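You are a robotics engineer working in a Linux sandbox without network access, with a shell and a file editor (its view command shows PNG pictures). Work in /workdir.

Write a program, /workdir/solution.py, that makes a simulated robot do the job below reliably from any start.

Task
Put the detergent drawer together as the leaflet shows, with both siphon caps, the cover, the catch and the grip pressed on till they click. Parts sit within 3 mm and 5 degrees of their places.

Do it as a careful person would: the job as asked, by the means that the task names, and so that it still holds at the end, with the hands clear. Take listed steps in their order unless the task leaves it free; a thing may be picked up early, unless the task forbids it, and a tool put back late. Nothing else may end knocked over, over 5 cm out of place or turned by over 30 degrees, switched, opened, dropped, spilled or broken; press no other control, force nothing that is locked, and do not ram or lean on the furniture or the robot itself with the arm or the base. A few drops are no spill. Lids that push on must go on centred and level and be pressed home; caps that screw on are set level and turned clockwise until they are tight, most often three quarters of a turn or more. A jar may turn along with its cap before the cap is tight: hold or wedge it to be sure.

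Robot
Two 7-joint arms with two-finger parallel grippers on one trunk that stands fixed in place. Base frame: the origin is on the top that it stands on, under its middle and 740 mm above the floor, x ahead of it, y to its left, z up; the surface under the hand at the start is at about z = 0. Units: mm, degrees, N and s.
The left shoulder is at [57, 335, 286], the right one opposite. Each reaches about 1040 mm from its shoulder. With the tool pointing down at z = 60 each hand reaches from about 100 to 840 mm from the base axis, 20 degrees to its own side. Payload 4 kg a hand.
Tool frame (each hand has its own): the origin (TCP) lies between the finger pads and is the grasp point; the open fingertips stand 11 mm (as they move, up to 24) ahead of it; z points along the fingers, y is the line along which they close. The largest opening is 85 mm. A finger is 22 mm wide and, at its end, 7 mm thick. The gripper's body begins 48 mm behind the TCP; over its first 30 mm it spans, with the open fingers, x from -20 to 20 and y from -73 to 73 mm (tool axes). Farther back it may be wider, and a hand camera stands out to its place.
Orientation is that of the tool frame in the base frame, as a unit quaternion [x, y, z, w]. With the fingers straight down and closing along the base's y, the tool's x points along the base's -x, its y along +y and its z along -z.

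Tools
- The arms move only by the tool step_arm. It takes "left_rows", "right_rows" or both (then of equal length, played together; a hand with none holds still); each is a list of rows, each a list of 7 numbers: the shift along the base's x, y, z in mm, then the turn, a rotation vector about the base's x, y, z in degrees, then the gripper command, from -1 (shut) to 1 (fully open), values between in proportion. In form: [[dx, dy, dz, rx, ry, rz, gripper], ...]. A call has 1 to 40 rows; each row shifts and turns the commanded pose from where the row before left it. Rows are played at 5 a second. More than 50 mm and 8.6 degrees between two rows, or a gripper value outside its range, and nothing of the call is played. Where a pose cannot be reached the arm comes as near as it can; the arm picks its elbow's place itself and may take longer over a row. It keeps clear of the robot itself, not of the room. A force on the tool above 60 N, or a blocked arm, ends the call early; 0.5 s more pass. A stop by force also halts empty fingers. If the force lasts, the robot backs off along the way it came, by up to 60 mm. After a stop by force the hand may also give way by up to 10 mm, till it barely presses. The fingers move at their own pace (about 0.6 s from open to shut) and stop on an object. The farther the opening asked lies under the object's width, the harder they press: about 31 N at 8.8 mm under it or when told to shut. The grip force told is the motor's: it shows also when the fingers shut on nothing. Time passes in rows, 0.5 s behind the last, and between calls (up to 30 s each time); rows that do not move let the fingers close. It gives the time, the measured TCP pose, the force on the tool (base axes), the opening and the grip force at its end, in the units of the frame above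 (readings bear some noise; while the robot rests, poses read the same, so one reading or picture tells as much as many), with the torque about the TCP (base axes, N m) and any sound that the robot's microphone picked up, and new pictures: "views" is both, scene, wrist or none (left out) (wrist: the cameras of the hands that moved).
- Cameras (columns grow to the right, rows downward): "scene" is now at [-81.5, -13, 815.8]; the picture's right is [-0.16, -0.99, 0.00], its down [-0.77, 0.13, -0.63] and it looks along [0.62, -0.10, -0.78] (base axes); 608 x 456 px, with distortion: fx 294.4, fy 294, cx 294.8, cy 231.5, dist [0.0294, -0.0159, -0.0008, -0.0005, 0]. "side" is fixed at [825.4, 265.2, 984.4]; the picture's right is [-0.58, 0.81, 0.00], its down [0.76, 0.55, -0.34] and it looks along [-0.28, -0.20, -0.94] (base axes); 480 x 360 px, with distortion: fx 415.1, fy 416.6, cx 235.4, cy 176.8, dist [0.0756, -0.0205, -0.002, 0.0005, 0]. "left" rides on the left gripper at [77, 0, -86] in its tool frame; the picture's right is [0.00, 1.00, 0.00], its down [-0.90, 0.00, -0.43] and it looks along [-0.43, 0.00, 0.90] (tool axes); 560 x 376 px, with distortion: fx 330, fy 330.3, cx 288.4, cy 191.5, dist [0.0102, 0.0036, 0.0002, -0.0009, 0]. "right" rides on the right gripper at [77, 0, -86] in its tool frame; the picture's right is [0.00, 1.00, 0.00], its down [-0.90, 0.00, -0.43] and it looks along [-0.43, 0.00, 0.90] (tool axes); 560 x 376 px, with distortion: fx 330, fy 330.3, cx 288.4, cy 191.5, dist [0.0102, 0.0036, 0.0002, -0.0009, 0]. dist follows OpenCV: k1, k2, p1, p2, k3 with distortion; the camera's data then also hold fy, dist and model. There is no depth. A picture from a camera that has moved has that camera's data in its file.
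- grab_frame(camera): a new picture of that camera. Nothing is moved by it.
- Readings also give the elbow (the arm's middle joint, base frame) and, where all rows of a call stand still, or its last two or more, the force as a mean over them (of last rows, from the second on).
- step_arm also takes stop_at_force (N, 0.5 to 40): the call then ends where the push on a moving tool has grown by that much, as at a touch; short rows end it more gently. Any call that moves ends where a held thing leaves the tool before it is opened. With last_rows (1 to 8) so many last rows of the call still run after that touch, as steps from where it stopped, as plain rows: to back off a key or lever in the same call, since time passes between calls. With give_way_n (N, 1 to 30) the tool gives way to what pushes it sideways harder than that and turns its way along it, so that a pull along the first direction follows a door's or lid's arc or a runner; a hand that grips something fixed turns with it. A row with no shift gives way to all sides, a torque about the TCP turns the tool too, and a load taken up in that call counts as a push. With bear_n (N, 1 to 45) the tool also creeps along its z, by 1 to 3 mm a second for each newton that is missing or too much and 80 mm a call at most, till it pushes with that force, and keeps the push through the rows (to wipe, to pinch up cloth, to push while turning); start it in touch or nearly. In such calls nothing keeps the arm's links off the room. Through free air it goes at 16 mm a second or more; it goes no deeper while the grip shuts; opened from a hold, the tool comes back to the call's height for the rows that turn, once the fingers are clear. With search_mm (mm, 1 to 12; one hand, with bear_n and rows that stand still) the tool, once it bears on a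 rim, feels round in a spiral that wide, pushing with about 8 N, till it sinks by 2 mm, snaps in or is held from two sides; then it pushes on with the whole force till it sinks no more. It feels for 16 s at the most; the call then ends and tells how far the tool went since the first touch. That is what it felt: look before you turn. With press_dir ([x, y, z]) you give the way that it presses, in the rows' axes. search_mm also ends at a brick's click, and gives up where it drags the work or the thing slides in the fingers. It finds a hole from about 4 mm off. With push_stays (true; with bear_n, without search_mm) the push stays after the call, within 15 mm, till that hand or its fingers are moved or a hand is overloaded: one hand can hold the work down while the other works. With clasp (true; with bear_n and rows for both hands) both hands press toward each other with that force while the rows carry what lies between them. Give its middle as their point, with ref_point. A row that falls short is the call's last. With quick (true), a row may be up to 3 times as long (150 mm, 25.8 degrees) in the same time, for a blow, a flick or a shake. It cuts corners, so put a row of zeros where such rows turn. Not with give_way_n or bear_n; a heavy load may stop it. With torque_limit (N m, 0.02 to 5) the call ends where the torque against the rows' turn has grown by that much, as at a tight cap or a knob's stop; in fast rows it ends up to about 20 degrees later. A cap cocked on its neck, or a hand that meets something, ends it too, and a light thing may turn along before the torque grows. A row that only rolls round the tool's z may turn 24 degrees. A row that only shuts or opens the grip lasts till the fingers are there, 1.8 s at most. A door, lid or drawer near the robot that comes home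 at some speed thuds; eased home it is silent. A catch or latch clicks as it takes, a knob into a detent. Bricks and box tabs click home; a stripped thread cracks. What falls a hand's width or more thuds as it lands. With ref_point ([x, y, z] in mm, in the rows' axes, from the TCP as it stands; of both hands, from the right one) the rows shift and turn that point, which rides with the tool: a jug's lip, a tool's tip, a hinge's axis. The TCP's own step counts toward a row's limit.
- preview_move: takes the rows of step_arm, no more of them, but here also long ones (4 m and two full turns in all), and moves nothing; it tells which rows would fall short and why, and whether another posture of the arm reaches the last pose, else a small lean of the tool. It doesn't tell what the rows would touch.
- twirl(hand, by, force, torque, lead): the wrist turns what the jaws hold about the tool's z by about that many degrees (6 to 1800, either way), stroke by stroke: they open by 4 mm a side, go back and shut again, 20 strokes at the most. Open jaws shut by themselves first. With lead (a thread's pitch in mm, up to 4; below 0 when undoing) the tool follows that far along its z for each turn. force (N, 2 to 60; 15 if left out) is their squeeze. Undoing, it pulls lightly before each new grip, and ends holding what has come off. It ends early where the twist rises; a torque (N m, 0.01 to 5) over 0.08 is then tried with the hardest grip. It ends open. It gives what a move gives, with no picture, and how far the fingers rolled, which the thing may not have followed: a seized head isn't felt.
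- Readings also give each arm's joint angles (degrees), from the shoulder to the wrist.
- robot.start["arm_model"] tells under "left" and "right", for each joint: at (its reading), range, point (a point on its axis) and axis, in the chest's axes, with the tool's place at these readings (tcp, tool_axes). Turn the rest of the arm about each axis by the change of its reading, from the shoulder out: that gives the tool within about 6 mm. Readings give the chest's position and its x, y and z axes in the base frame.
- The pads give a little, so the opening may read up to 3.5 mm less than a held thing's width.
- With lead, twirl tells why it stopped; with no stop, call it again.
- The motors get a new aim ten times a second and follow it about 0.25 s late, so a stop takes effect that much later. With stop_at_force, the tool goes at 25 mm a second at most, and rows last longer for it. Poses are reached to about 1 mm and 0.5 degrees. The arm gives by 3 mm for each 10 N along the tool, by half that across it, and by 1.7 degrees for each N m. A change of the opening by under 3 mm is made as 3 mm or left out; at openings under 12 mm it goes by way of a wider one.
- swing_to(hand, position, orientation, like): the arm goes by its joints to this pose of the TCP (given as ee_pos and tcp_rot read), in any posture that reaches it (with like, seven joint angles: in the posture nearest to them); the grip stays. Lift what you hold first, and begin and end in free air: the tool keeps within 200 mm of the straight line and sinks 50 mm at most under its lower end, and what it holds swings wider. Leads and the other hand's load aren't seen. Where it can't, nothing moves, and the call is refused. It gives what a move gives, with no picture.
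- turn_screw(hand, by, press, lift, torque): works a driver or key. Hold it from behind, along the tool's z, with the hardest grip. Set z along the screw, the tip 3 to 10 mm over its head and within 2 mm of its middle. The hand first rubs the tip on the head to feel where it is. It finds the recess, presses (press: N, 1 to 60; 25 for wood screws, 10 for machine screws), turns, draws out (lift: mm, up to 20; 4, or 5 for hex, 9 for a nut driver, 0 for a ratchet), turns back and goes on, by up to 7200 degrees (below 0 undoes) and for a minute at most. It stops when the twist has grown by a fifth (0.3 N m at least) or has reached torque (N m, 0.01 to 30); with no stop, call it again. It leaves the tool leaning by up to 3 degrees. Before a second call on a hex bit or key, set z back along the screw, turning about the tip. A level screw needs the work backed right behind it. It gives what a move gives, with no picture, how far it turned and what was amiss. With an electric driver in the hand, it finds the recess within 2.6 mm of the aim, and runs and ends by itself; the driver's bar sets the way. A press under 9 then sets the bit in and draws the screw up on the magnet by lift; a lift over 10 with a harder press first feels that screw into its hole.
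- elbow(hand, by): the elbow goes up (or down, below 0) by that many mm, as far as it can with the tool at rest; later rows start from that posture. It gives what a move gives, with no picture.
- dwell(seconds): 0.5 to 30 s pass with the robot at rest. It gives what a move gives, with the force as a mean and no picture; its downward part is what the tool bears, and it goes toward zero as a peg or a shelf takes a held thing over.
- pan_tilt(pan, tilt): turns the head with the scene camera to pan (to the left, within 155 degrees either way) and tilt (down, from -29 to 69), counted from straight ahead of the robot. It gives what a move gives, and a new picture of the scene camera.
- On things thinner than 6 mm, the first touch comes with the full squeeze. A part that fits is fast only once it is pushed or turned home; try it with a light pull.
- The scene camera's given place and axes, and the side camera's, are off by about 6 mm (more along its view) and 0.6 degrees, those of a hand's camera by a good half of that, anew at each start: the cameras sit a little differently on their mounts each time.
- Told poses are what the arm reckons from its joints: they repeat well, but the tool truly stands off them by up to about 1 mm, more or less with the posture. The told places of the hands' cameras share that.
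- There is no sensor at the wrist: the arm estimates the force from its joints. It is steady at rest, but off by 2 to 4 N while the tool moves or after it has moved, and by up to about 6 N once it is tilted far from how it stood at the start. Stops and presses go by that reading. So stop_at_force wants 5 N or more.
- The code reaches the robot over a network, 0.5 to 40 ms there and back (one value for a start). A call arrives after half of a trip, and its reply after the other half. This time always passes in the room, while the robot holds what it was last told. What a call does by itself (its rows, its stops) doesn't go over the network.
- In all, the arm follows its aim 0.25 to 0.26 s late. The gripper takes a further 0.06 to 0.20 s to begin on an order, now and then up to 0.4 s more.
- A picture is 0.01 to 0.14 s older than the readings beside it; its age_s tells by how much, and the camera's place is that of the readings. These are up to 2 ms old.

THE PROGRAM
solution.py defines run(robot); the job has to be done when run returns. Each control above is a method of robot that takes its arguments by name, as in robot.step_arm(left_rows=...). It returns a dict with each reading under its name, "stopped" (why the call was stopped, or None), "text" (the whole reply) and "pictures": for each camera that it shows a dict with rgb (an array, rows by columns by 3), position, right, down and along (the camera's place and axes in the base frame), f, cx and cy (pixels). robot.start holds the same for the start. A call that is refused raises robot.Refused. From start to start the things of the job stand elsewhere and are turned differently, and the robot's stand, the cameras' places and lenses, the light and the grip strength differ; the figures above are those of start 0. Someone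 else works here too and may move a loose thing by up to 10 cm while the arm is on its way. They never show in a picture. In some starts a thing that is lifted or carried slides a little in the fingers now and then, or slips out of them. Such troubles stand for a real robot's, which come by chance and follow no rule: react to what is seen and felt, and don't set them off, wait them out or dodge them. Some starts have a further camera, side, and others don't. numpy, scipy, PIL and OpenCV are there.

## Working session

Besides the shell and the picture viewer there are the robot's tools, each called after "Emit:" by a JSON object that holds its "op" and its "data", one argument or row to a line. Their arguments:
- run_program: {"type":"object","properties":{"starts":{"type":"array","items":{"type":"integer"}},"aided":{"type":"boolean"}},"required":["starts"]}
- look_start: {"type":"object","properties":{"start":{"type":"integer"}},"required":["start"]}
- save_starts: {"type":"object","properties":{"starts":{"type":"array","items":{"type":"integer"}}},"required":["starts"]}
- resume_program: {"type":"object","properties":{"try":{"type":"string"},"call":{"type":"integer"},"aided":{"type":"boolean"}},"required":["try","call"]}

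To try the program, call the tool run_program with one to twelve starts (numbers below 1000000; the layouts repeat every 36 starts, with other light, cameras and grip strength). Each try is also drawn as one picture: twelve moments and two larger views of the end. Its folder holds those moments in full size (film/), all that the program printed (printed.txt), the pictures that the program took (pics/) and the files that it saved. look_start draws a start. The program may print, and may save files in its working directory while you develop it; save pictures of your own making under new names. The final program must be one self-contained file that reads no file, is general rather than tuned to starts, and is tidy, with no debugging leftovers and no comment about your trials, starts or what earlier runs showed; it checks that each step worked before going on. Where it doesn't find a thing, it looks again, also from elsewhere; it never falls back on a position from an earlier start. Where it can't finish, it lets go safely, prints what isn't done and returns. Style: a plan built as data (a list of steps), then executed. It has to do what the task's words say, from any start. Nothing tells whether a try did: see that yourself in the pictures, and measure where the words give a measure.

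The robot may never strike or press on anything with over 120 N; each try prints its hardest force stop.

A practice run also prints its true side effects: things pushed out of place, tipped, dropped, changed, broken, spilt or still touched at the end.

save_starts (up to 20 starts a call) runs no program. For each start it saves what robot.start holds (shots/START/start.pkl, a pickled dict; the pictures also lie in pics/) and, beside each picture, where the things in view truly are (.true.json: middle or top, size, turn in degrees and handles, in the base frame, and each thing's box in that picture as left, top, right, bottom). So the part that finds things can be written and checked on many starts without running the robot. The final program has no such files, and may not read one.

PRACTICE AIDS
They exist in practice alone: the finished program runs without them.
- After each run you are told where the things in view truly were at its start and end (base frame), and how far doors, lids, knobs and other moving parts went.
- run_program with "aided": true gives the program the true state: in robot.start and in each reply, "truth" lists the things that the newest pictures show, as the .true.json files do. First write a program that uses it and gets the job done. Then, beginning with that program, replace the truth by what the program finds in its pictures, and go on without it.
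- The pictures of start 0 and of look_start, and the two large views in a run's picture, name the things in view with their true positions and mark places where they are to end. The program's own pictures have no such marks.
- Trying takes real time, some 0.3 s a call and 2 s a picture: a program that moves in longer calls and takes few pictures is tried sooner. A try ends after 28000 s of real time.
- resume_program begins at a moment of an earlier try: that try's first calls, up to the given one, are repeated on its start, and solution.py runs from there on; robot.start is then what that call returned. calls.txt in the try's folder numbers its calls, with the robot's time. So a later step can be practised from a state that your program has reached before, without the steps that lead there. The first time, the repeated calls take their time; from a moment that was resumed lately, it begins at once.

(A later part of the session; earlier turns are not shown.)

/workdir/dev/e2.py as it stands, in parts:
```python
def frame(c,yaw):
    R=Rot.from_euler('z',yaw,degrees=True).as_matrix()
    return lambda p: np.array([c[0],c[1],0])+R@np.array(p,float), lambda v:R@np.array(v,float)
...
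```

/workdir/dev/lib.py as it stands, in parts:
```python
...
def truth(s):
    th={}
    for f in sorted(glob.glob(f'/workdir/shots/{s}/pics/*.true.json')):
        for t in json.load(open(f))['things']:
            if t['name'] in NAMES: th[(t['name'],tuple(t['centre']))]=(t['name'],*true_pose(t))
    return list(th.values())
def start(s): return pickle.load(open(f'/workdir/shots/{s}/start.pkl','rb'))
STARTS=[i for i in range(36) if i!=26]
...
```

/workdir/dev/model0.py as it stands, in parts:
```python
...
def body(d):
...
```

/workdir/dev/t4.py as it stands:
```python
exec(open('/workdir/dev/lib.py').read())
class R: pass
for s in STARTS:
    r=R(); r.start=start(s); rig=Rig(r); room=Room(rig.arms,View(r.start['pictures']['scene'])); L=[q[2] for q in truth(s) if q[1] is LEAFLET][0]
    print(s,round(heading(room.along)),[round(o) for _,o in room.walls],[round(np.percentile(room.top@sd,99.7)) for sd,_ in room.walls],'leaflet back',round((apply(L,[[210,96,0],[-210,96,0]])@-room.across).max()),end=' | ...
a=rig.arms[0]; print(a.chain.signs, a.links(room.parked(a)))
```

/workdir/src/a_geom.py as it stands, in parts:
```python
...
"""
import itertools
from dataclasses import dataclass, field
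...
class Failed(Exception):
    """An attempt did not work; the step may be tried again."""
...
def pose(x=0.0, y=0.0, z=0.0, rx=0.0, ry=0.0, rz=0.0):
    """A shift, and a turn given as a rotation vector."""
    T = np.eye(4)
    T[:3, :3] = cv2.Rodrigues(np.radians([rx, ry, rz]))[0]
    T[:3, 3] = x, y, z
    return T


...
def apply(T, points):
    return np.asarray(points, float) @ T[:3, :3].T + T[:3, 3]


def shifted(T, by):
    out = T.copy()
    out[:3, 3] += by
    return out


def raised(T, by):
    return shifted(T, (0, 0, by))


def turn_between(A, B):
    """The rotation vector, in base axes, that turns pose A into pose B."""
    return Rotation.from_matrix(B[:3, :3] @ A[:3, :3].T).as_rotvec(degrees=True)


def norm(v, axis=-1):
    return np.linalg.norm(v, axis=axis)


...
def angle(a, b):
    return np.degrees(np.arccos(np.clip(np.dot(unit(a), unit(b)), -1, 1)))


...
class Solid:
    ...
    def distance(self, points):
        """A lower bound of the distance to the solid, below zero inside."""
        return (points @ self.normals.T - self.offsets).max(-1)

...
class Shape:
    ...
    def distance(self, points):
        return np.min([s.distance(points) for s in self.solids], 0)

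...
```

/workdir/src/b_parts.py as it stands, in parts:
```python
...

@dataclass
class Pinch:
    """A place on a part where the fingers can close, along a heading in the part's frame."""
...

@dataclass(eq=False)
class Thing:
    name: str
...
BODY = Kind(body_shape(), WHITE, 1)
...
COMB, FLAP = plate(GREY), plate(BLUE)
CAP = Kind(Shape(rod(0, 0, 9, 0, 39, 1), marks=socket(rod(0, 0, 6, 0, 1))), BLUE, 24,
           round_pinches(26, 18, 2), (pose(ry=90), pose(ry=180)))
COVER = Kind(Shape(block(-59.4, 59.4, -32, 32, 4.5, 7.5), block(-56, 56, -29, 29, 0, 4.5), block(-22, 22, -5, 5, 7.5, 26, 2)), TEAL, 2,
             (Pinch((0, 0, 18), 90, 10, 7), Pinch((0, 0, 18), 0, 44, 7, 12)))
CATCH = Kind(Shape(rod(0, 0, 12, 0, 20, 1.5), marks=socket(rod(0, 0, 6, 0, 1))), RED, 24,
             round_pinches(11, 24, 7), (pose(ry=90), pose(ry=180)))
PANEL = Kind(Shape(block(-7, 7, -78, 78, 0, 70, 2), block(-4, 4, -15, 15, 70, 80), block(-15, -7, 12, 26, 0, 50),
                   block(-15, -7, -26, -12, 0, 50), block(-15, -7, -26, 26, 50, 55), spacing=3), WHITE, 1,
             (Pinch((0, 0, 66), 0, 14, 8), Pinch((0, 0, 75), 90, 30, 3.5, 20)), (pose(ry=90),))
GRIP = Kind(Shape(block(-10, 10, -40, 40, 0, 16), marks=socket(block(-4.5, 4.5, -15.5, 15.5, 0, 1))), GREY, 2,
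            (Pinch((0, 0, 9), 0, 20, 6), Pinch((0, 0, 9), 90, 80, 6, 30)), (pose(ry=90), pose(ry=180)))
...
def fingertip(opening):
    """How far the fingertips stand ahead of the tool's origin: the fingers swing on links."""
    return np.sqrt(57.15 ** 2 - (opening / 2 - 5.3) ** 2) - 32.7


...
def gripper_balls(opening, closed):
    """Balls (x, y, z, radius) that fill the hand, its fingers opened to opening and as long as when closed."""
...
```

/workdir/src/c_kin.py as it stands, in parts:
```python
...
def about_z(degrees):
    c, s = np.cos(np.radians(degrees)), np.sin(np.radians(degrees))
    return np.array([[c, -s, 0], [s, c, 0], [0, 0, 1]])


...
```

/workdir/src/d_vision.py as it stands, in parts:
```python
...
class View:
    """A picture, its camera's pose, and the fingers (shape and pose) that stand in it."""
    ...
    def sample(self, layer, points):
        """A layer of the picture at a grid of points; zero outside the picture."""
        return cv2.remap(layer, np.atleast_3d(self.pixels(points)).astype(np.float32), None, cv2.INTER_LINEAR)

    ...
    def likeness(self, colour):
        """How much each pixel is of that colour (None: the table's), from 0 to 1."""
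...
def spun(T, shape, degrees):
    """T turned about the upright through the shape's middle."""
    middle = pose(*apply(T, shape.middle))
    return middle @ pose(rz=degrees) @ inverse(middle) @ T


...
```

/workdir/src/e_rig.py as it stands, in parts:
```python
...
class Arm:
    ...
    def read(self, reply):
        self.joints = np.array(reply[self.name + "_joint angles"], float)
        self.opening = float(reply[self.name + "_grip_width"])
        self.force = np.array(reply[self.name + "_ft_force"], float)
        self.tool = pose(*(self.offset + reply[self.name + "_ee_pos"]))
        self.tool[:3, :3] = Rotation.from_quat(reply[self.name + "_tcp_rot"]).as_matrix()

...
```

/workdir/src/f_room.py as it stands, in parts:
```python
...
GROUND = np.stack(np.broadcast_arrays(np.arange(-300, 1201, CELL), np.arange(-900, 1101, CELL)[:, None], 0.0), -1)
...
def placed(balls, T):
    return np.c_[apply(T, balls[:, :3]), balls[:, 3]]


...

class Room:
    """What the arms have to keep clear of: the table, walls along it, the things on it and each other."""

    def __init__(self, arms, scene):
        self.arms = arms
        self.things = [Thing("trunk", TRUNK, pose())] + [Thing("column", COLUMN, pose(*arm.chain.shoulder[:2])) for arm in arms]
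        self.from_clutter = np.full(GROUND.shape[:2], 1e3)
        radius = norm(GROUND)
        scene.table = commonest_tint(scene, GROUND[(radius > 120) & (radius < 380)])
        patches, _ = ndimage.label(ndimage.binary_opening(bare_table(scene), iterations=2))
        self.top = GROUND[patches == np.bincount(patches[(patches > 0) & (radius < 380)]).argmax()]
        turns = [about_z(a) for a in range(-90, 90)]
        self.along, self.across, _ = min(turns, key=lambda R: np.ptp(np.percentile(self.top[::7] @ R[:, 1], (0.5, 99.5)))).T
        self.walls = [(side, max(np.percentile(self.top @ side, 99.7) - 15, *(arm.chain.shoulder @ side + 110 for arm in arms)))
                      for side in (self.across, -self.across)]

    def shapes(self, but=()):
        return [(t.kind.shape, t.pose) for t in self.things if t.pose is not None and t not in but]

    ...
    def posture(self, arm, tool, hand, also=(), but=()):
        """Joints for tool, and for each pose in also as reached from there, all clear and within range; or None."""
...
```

View /workdir/pics/a.png

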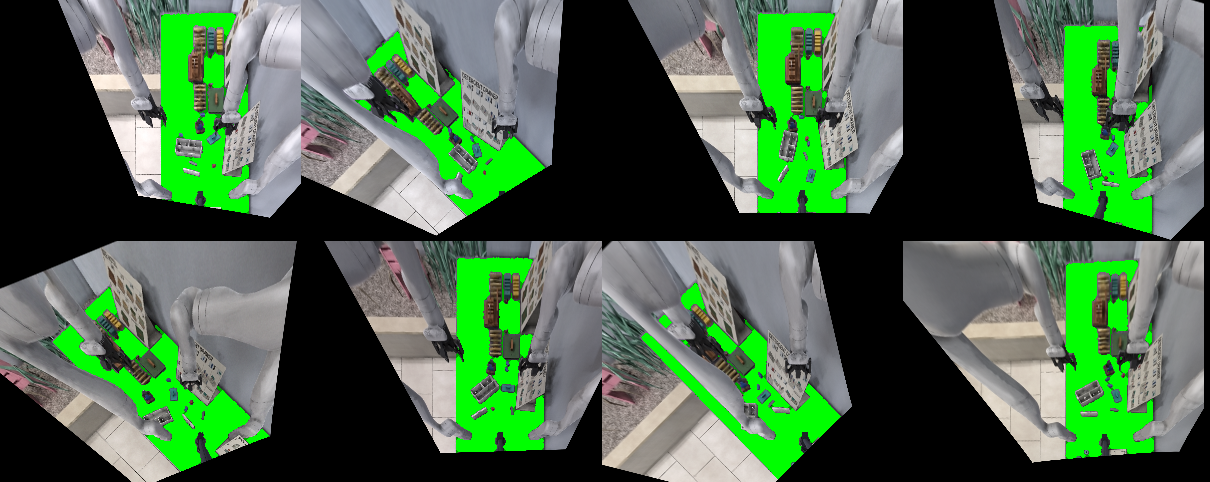

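```bash
cd /workdir; python - <<'E'
s=open('src/f_room.py').read()
i=s.index("        patches, _ = ndimage.label"); j=s.index("    def shapes(self")
s=s[:i]+'''        wide = GROUND * 1.7
        self.top = wide[ndimage.binary_opening(scene.sample(scene.likeness(None), wide) > 0.5, iterations=3)]
        self.along, self.across = table_axes(self.top)
        self.walls = [(side, max((self.top @ side).max() - 20, *(arm.chain.shoulder @ side + 70 for arm in arms)))
                      for side in (self.across, -self.across)]

'''+s[j:]
s=s.replace('''class Room:''','''def table_axes(top):
    """The directions along and across a long table, from points on it: its long edges run straight."""
    turns = np.array([about_z(a) for a in np.arange(-90, 90, 0.5)])
    across = top @ turns[:, :, 1].T
    low, high = across.min(0), across.max(0)
    at_edge = ((across < low + 25) | (across > high - 25)).sum(0)
    return turns[(at_edge * (high - low < 1.2 * (high - low).min())).argmax()].T[:2]


class Room:''')
open('src/f_room.py','w').write(s)
E
python dev/t4.py | head -1 | sed 's/leaflet back/LB/g'
cat > src/g_planner.py <<'E'


# ---------------------------------------------------------------- choosing hands and grasps

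SPREAD = 14        # how much wider than a part the fingers open
APPROACH = 60      # how far before a part the hand stops to look
REGRASP_COST = 22
SWITCH_COST = 5


@dataclass
class Seat:
    """A part's place on the thing named on.  The part meets its guide mouth above there, and may be let go of loose above."""
    on: str
    pose: np.ndarray
    mouth: float
    loose: float
    click: bool = False


@dataclass
class Stance:
    """Postures for taking or leaving a part: at it, backed off along the fingers, and lifted clear."""
    arm: Arm
    at: np.ndarray
    back: np.ndarray
    up: np.ndarray


@dataclass
class Move:
    """One carry of a part; grasp is the tool's pose in the part's frame."""
    grasp: np.ndarray
    width: float
    take: Stance
    leave: Stance
    target: np.ndarray
    seated: bool
    cost: float


@functools.cache
def grasps(kind):
    """All grasps of a kind: tool poses in its frame, widths, costs, and numbers shared by those that differ in depth only."""
    found = []
    face = np.array([(x, 0, -z) for x in np.arange(-10, 11, 1.0) for z in np.arange(0.5, 30, 1.0)])
    for number, pinch in enumerate(kind.pinches):
        if number and kind.turns > 2:
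            turn = pose(rz=pinch.heading)
            found += [(turn @ T, *rest, group + 100 * number) for T, *rest, group in found if group < 100]
            continue
        balls = gripper_balls(min(pinch.width + SPREAD, 85), pinch.width)
        for group, (flip, lean) in enumerate(itertools.product((90, -90), np.arange(-180, 180, 7.5))):
            for depth in pinch.depth - np.arange(0, 11, 1.25):
                tip = pose(*pinch.point, rz=pinch.heading + flip) @ pose(ry=180 + lean) @ pose(z=depth)
                area = min((kind.shape.distance(apply(tip, face + (0, side * (pinch.width / 2 - 0.4), 0))) < 0).sum() for side in (-1, 1))
                T = tip @ pose(z=-fingertip(pinch.width))
                if area > 12 and (kind.shape.distance(apply(T, balls[:, :3])) - balls[:, 3]).min() > 1:
                    found.append((T, pinch.width, pinch.cost + 250 / area + 0.3 * (pinch.depth - depth), group + 100 * number))
    return tuple(map(np.array, zip(*found)))


def load_balls(kind):
    points = kind.shape.points[::len(kind.shape.points) // 70 + 1]
    return np.c_[points, np.zeros(len(points))]


def reach_cost(arm, tools):
    """A first guess at how hard these tool poses are to reach; infinite where they are out of reach."""
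    wrists = tools[:, :3, 3] - arm.chain.hand * tools[:, :3, 2] - arm.chain.shoulder
    near, far = norm(wrists), norm(wrists + (0, 0, 80))
    cost = np.clip((far - 690) / 8, 0, None) + np.clip((300 - near) / 15, 0, None)
    return np.where((np.maximum(near, far) < 728) & (np.minimum(near, far) > 255) & (tools[:, 2, 2] < -0.4), cost, np.inf)


def tilt(tools):
    return np.degrees(np.arccos(np.clip(-tools[..., 2, 2], -1, 1)))


class Planner:
    """Finds the next carry that brings a part to its seat, by way of the table where one grasp will not do."""

    def __init__(self, room, thing, base, seat, arm, avoid=()):
        self.room, self.thing, self.seat, self.arm, self.avoid = room, thing, seat, arm, avoid
        self.tools, self.widths, self.costs, self.groups = grasps(thing.kind)
        self.tips = fingertip(self.widths)
        self.seats = [base.pose @ seat.pose @ pose(rz=360 * k / thing.kind.turns) for k in range(thing.kind.turns)]
        self.seat_costs = {arm: [self.guess(arm, raised(T, seat.loose), 4) for T in self.seats] for arm in room.arms}
        self.stances = {}

    def guess(self, arm, T, weight=1):
        """A first guess at the cost of each grasp of the part at pose T."""
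        tools = T @ self.tools
        lowest = tools[:, 2, 3] + self.tips * tools[:, 2, 2] - 11 * abs(tools[:, 2, 0]) - (self.widths / 2 + 14) * abs(tools[:, 2, 1])
        clear = (lowest > 1) & (abs(tools[:, 2, 1]) < 0.3)
        for side, offset in self.room.walls:
            clear &= (tools[:, :3, 3] - arm.chain.hand * tools[:, :3, 2]) @ side < offset - 55
        return np.where(clear, reach_cost(arm, tools) + weight * (tilt(tools) / 15) ** 2, np.inf)

    def stance(self, arm, T, grasp, seated):
        key = arm, T.tobytes(), grasp
        if key not in self.stances:
            tool = raised(T, self.seat.loose * seated) @ self.tools[grasp]
            rise = self.seat.mouth - self.seat.loose + 25 if seated else 75
            hand = gripper_balls(min(self.widths[grasp] + SPREAD * (0.6 if seated else 1), 85), self.widths[grasp])
            blocked = any(arm is a and norm(turn_between(tool, bad)) < 20 and norm((tool - bad)[:3, 3]) < 40 for a, bad in self.avoid)
            postures = None
            if not blocked and self.room.gap(np.vstack([placed(hand, tool @ pose(z=-d)) for d in (0, 20, 40)]), [self.thing]) > 1.5:
                postures = self.room.posture(arm, tool, hand, (tool @ pose(z=-APPROACH), raised(tool, max(rise, 50))), [self.thing])
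            self.stances[key] = postures and Stance(arm, *postures)
        return self.stances[key]

    def moves(self, source, targets, seated, last_arm):
        """The carries from source to any of targets, the cheapest first."""
        options = []
        for arm in self.room.arms:
            taking = self.guess(arm, source) + self.costs + SWITCH_COST * (arm is not last_arm)
            for k, target in enumerate(targets):
                cost = taking + (self.seat_costs[arm][k] if seated else self.guess(arm, target))
                ahead = 0 if seated else self.outlook(target)
                order = np.argsort(cost)[:np.isfinite(cost).sum()]
                options += [(cost[g] + ahead, cost[g], arm, g, target) for g in order[np.unique(self.groups[order], return_index=True)[1]]]
        for _, cost, arm, grasp, target in sorted(options, key=lambda option: option[0])[:6000]:
            take = self.stance(arm, source, grasp, False)
            leave = take and self.stance(arm, target, grasp, seated)
            if leave:
                yield Move(self.tools[grasp], self.widths[grasp], take, leave, target, seated, cost)

    def outlook(self, T):
        """A first guess at the cost of going on from pose T to the seat."""
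        direct = min((self.guess(arm, T) + self.costs + np.min(self.seat_costs[arm], 0)).min() for arm in self.room.arms)
        way = norm((T - self.seats[0])[:2, 3]) + norm((T - self.thing.pose)[:2, 3])
        return min(direct, 100 + 40 * (1 - T[2, 2])) + way / 100

    def spots(self):
        """Poses in which the part can be put down on the bare table."""
        kind, room = self.thing.kind, self.room
        places = [u * room.along + w * room.across for u in range(150, 760, 25) for w in range(-250, 301, 25)]
        gaps = [room.gap(np.array([[*place[:2], z, kind.shape.radius] for z in (5, 25)]), [self.thing]) for place in places]
        chosen = []
        for gap, place in sorted(zip(gaps, places), key=lambda p: norm(p[1] - self.thing.middle) / 12 - p[0]):
            if gap > 12 and all(norm(place - other) > 90 for other in chosen):
                chosen.append(place)
        poses = []
        for rest in kind.rests:
            for place, yaw in itertools.product(chosen[:8], range(0, 360, 15 if rest[2, 2] > 0.9 and kind.turns > 2 else 30)):
                T = pose(rz=yaw) @ rest
                if rest[2, 2] > -0.9 and not (rest[2, 2] > 0.9 and kind.shape.high[0] < 5):
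                    poses.append(shifted(T, place - apply(T, kind.shape.middle) * (1, 1, 0)))
        return poses

    def best(self, source, last_arm, stops):
        """The first carry of the cheapest way found with at most so many stops, and the whole way's cost."""
        direct = next(self.moves(source, self.seats, True, last_arm), None)
        best = (direct, direct.cost) if direct else (None, np.inf)
        if stops and best[1] > REGRASP_COST + 10:
            tried = []
            for move in self.moves(source, self.spots(), False, last_arm):
                if all(norm((move.target - T)[:3, 3]) > 1 or angle(move.target[:3, 2], T[:3, 2]) > 1 for T in tried):
                    tried.append(move.target)
                    cost = move.cost + REGRASP_COST + self.best(move.target, move.take.arm, stops - 1)[1]
                    if cost < np.inf or len(tried) > 5:
                        return (move, cost) if cost < best[1] else best
        return best

    def next_move(self):
        for stops in (1, 2):
            move, _ = self.best(self.thing.pose, self.arm, stops)
            if move:
                return move
        raise Failed(f"no grasp takes the {self.thing.name} to its seat")
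E
sed -i 's/^import itertools/import functools\nimport itertools/' src/a_geom.py
sed -i '0,/^@dataclass\nclass Kind/s///' src/b_parts.py
python - <<'E'
s=open('/workdir/src/b_parts.py').read()
s=s.replace("@dataclass\nclass Kind","@dataclass(eq=False)\nclass Kind")
open('/workdir/src/b_parts.py','w').write(s)
E
cat > dev/t6.py <<'E'
exec(open('/workdir/dev/lib.py').read())
class R: pass
SE=[('comb',COMB,Seat('body',pose(-70,-31.5,3),45,6)),('flap',FLAP,Seat('body',pose(45,-31.5,3),45,6)),('cap',CAP,Seat('body',pose(-88,31.5,3),33,16)),('cap',CAP,Seat('body',pose(-32,31.5,3),33,16)),
 ('cover',COVER,Seat('body',pose(-60,31.5,45.5),4.5,1)),('catch',CATCH,Seat('body',pose(60,31.5,40),12,3)),('panel',PANEL,Seat('body',pose(135.5,0,0),50,1)),('grip',GRIP,Seat('body',pose(135.5,0,70),10,3))]
for _,k,_ in SE: t=time.time(); g=grasps(k); print(len(g[0]),round(time.time()-t,1),end='; ')
print()
for s in STARTS[int(sys.argv[1])::2]:
    r=R(); r.start=start(s); rig=Rig(r); room=Room(rig.arms,View(r.start['pictures']['scene'])); room.walls=room.walls[1:]
    th=[Thing(n,k,T) for n,k,T in truth(s)]; room.things+=th; body=[t for t in th if t.kind is BODY][0]; arm=rig.arms[0]; o=f'{s:2d}'; t0=time.time(); done=[]
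    for n,k,seat in SE:
        t=[x for x in th if x.kind is k and x not in done][0]; done.append(t); o+=f' {n}:'
        if k is CAP and s%3==0: t.pose=spun(t.pose,k.shape,180)
        for i in range(4):
            try: m=Planner(room,t,body,seat,arm).next_move()
            except Failed: o+='FAIL!!'; t.pose=body.pose@seat.pose; break
            arm=m.take.arm; o+=f"{arm.name[0].upper()}{tilt(t.pose@m.grasp):.0f}/{tilt(m.target@m.grasp):.0f}"+('e' if m.width in(28,44,30,80) else '')+('' if m.seated else '>'); t.pose=m.target
            if m.seated: break
    print(o,round(time.time()-t0))
E
export OMP_NUM_THREADS=1; (python dev/t6.py 0 > /tmp/o0 2>&1 &  python dev/t6.py 1 > /tmp/o1 2>&1; wait); cat /tmp/o0 /tmp/o1
```

```text
0 0 [400, 464] [391, 469] LB 458 | 1 45 [413, 425] [427, 445] LB 407 | 2 0 [400, 464] [400, 468] LB 469 | 3 45 [329, 521] [343, 535] LB 519 | 4 0 [400, 459] [404, 470] LB 460 | 5 0 [400, 482] [374, 502] LB 403 | 6 -1 [431, 418] [446, 429] LB 405 | 7 0 [400, 473] [391, 484] LB 458 | 8 0 [423, 416] [438, 425] LB 420 | 9 44 [424, 432] [440, 446] LB 343 | 10 0 [429, 423] [440, 426] LB 401 | 11 0 [430, 422] [450, 434] LB 421 | 12 0 [399, 460] [402, 471] LB 449 | 13 0 [399, 465] [396, 476] LB 431 | 14 0 [401, 474] [388, 486] LB 455 | 15 0 [401, 459] [403, 470] LB 439 | 16 45 [329, 503] [349, 517] LB 501 | 17 45 [377, 461] [397, 481] LB 464 | 18 0 [433, 416] [448, 425] LB 386 | 19 0 [400, 464] [400, 476] LB 444 | 20 0 [400, 464] [391, 468] LB 408 | 21 0 [400, 456] [400, 468] LB 431 | 22 0 [400, 482] [374, 493] LB 441 | 23 0 [400, 464] [396, 471] LB 435 | 24 0 [430, 400] [450, 408] LB 383 | 25 0 [400, 479] [393, 483] LB 418 | 27 0 [400, 484] [379, 490] LB 451 | 28 0 [401, 466] [405, 477] LB 447 | 29 45 [329, 491] [349, 511] LB 470 | 30 0 [400, 482] [386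, 494] LB 423 | 31 0 [399, 468] [402, 477] LB 459 | 32 -1 [401, 450] [404, 461] LB 454 | 33 0 [400, 473] [384, 482] LB 410 | 34 45 [413, 431] [433, 445] LB 397 | 35 0 [400, 464] [400, 476] LB 463 | [-1.  1.  1.  1.  1.  1.  1.] (array([[  0.  ,  -0.94,   0.34, 399.53],
1234 0.7; 1234 0.9; 8256 0.5; 8256 0.0; 444 1.2; 10128 0.5; 278 1.6; 1728 0.5; 
 0 comb:L22/23 flap:L7/8 cap:L60/30 cap:FAIL!! cover:L8/8 catch:L0/0 panel:L0/0 grip:L0/0 11
 2 comb:L15/15 flap:L8/7 cap:L15/15>R52/38 cap:R52/38 cover:R0/0 catch:R0/0 panel:L15/15 grip:L0/0 13
 4 comb:L7/7 flap:L0/0 cap:L52/38 cap:L38/52>L0/0 cover:L0/0 catch:L0/0 panel:L0/0 grip:L0/0 8
 6 comb:L15/15e flap:L15/15 cap:L33/60>L7/7 cap:L60/30 cover:L0/0 catch:L0/0 panel:L7/7 grip:L0/0 9
 8 comb:L7/7 flap:L7/7 cap:L33/60>L7/7 cap:L52/38 cover:L0/0 catch:L0/0 panel:L8/7 grip:L0/0 8
10 comb:L7/7 flap:L7/7 cap:L52/38 cap:L33/60>L0/0 cover:L0/0 catch:L0/0 panel:L0/0 grip:L23/23e 10
12 comb:R22/22e flap:R22/22 cap:R33/60>R7/7 cap:L60/30 cover:L0/0 catch:L0/0 panel:L0/0 grip:L0/0 9
14 comb:L15/15 flap:L8/7 cap:L52/38 cap:R23/23>L33/60 cover:R8/8 catch:R0/0 panel:R0/0 grip:R0/0 13
16 comb:L8/7 flap:L8/7 cap:L0/0>L52/38 cap:L0/0>L52/38 cover:R7/7 catch:R15/15 panel:L7/7 grip:L7/7 19
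18 comb:L8/7 flap:L8/7 cap:L38/52>L0/0 cap:L30/60>L0/0 cover:L0/0 catch:L0/0 panel:L0/0 grip:L0/0 9
20 comb:L15/15e flap:R0/0 cap:L7/7>L52/38 cap:L0/0>L38/52>L0/0 cover:L0/0 catch:L0/0 panel:L0/0 grip:L7/7 17
22 comb:L23/23 flap:L15/15 cap:R30/60>R7/7 cap:R38/52>R0/0 cover:R0/0 catch:R0/0 panel:R7/7 grip:R7/7 9
24 comb:L7/7e flap:L0/0 cap:L15/15>L52/38 cap:R15/15>L38/52>L7/7 cover:L0/0 catch:L0/0 panel:L7/7 grip:L7/7 17
27 comb:L15/15 flap:L8/7 cap:R8/7>R60/30 cap:R8/8>R52/38 cover:L0/0 catch:L0/0 panel:L0/0 grip:L0/0 16
29 comb:L0/0 flap:L7/8 cap:L52/38 cap:L0/0>L52/38 cover:L8/8 catch:L22/23 panel:L7/7>L15/15 grip:L15/15 15
31 comb:L30/30e flap:L15/15e cap:L30/60>R7/7 cap:R33/60>R7/7 cover:R0/0 catch:R15/15 panel:L0/0 grip:L0/0 9
33 comb:L38/38 flap:L22/22 cap:L52/38 cap:L15/15>L38/52>L0/0 cover:L0/0 catch:L0/0 panel:L0/0 grip:L0/0 13
35 comb:R7/7 flap:R0/0 cap:R33/60>R0/0 cap:R38/52>R8/8 cover:R0/0 catch:R0/0 panel:R0/0 grip:R0/0 8
1234 0.8; 1234 0.8; 8256 0.4; 8256 0.0; 444 1.0; 10128 0.4; 278 1.5; 1728 0.5; 
 1 comb:L23/22 flap:L0/0 cap:L0/0>L52/38 cap:L38/52>L7/7 cover:L15/15 catch:L0/0 panel:L30/30 grip:L0/0 15
 3 comb:L0/0 flap:L0/0 cap:L33/60>L0/0 cap:L0/0>L60/30 cover:L0/0 catch:L7/8 panel:L30/30>R0/0 grip:R0/0 14
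 5 comb:R23/22e flap:R23/22e cap:R33/60>R0/0 cap:L38/52>L0/0 cover:L0/0 catch:L0/0 panel:L0/0 grip:L0/0 10
 7 comb:L23/23 flap:L7/8 cap:L0/0>L60/30 cap:R23/23>L60/30 cover:L8/8 catch:R7/8 panel:L0/0 grip:L0/0 16
 9 comb:L0/0 flap:L7/7 cap:L30/60>L0/0 cap:L0/0>L38/52>L7/7 cover:L0/0 catch:L15/15 panel:L8/7>L15/15 grip:L7/7 14
11 comb:R23/22 flap:R15/15 cap:R38/52>R0/0 cap:R0/0>R38/52>R0/0 cover:R0/0 catch:R0/0 panel:R0/0 grip:R0/0 16
13 comb:R8/7 flap:R8/7 cap:R52/38 cap:R0/0>L60/30 cover:L0/0 catch:L0/0 panel:L0/0 grip:L0/0 12
15 comb:R7/7 flap:R0/0 cap:R38/52>R0/0 cap:R52/38 cover:R0/0 catch:R0/0 panel:R0/0 grip:R0/0 9
17 comb:L23/22 flap:L23/22 cap:R38/52>L7/7 cap:L33/60>L15/15 cover:L23/22 catch:FAIL!! panel:R7/7 grip:R7/7 21
19 comb:L22/22e flap:L15/15e cap:R8/8>R60/30 cap:R45/45 cover:L0/0 catch:L0/0 panel:L0/0 grip:L0/0 13
21 comb:R0/0 flap:R0/0 cap:R0/0>R30/60>R0/0 cap:L60/30 cover:L0/0 catch:L8/7 panel:L0/0 grip:L0/0 14
23 comb:L0/0 flap:L0/0 cap:L0/0>L60/30 cap:L8/7>L30/60>L0/0 cover:L0/0 catch:L8/8 panel:L0/0 grip:L0/0 17
25 comb:L22/23e flap:L15/15e cap:R30/60>L0/0 cap:R38/52>L0/0 cover:L0/0 catch:L7/8 panel:L0/0 grip:L0/0 8
28 comb:R15/15 flap:R7/8 cap:R53/38 cap:L38/52>L0/0 cover:L0/0 catch:L0/0 panel:L0/0 grip:L0/0 10
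30 comb:L15/15e flap:L22/23 cap:R33/60>R0/0 cap:R15/15>R38/52>R0/0 cover:R0/0 catch:R7/8 panel:R8/8 grip:R7/8 13
32 comb:L7/7 flap:L0/0 cap:L60/30 cap:R38/52>R0/0 cover:R0/0 catch:R0/0 panel:R0/0 grip:L0/0 9
34 comb:L0/0 flap:L7/8 cap:L52/38 cap:L52/38 cover:L0/0 catch:L7/8 panel:L7/7>L15/15 grip:L15/15 8
```

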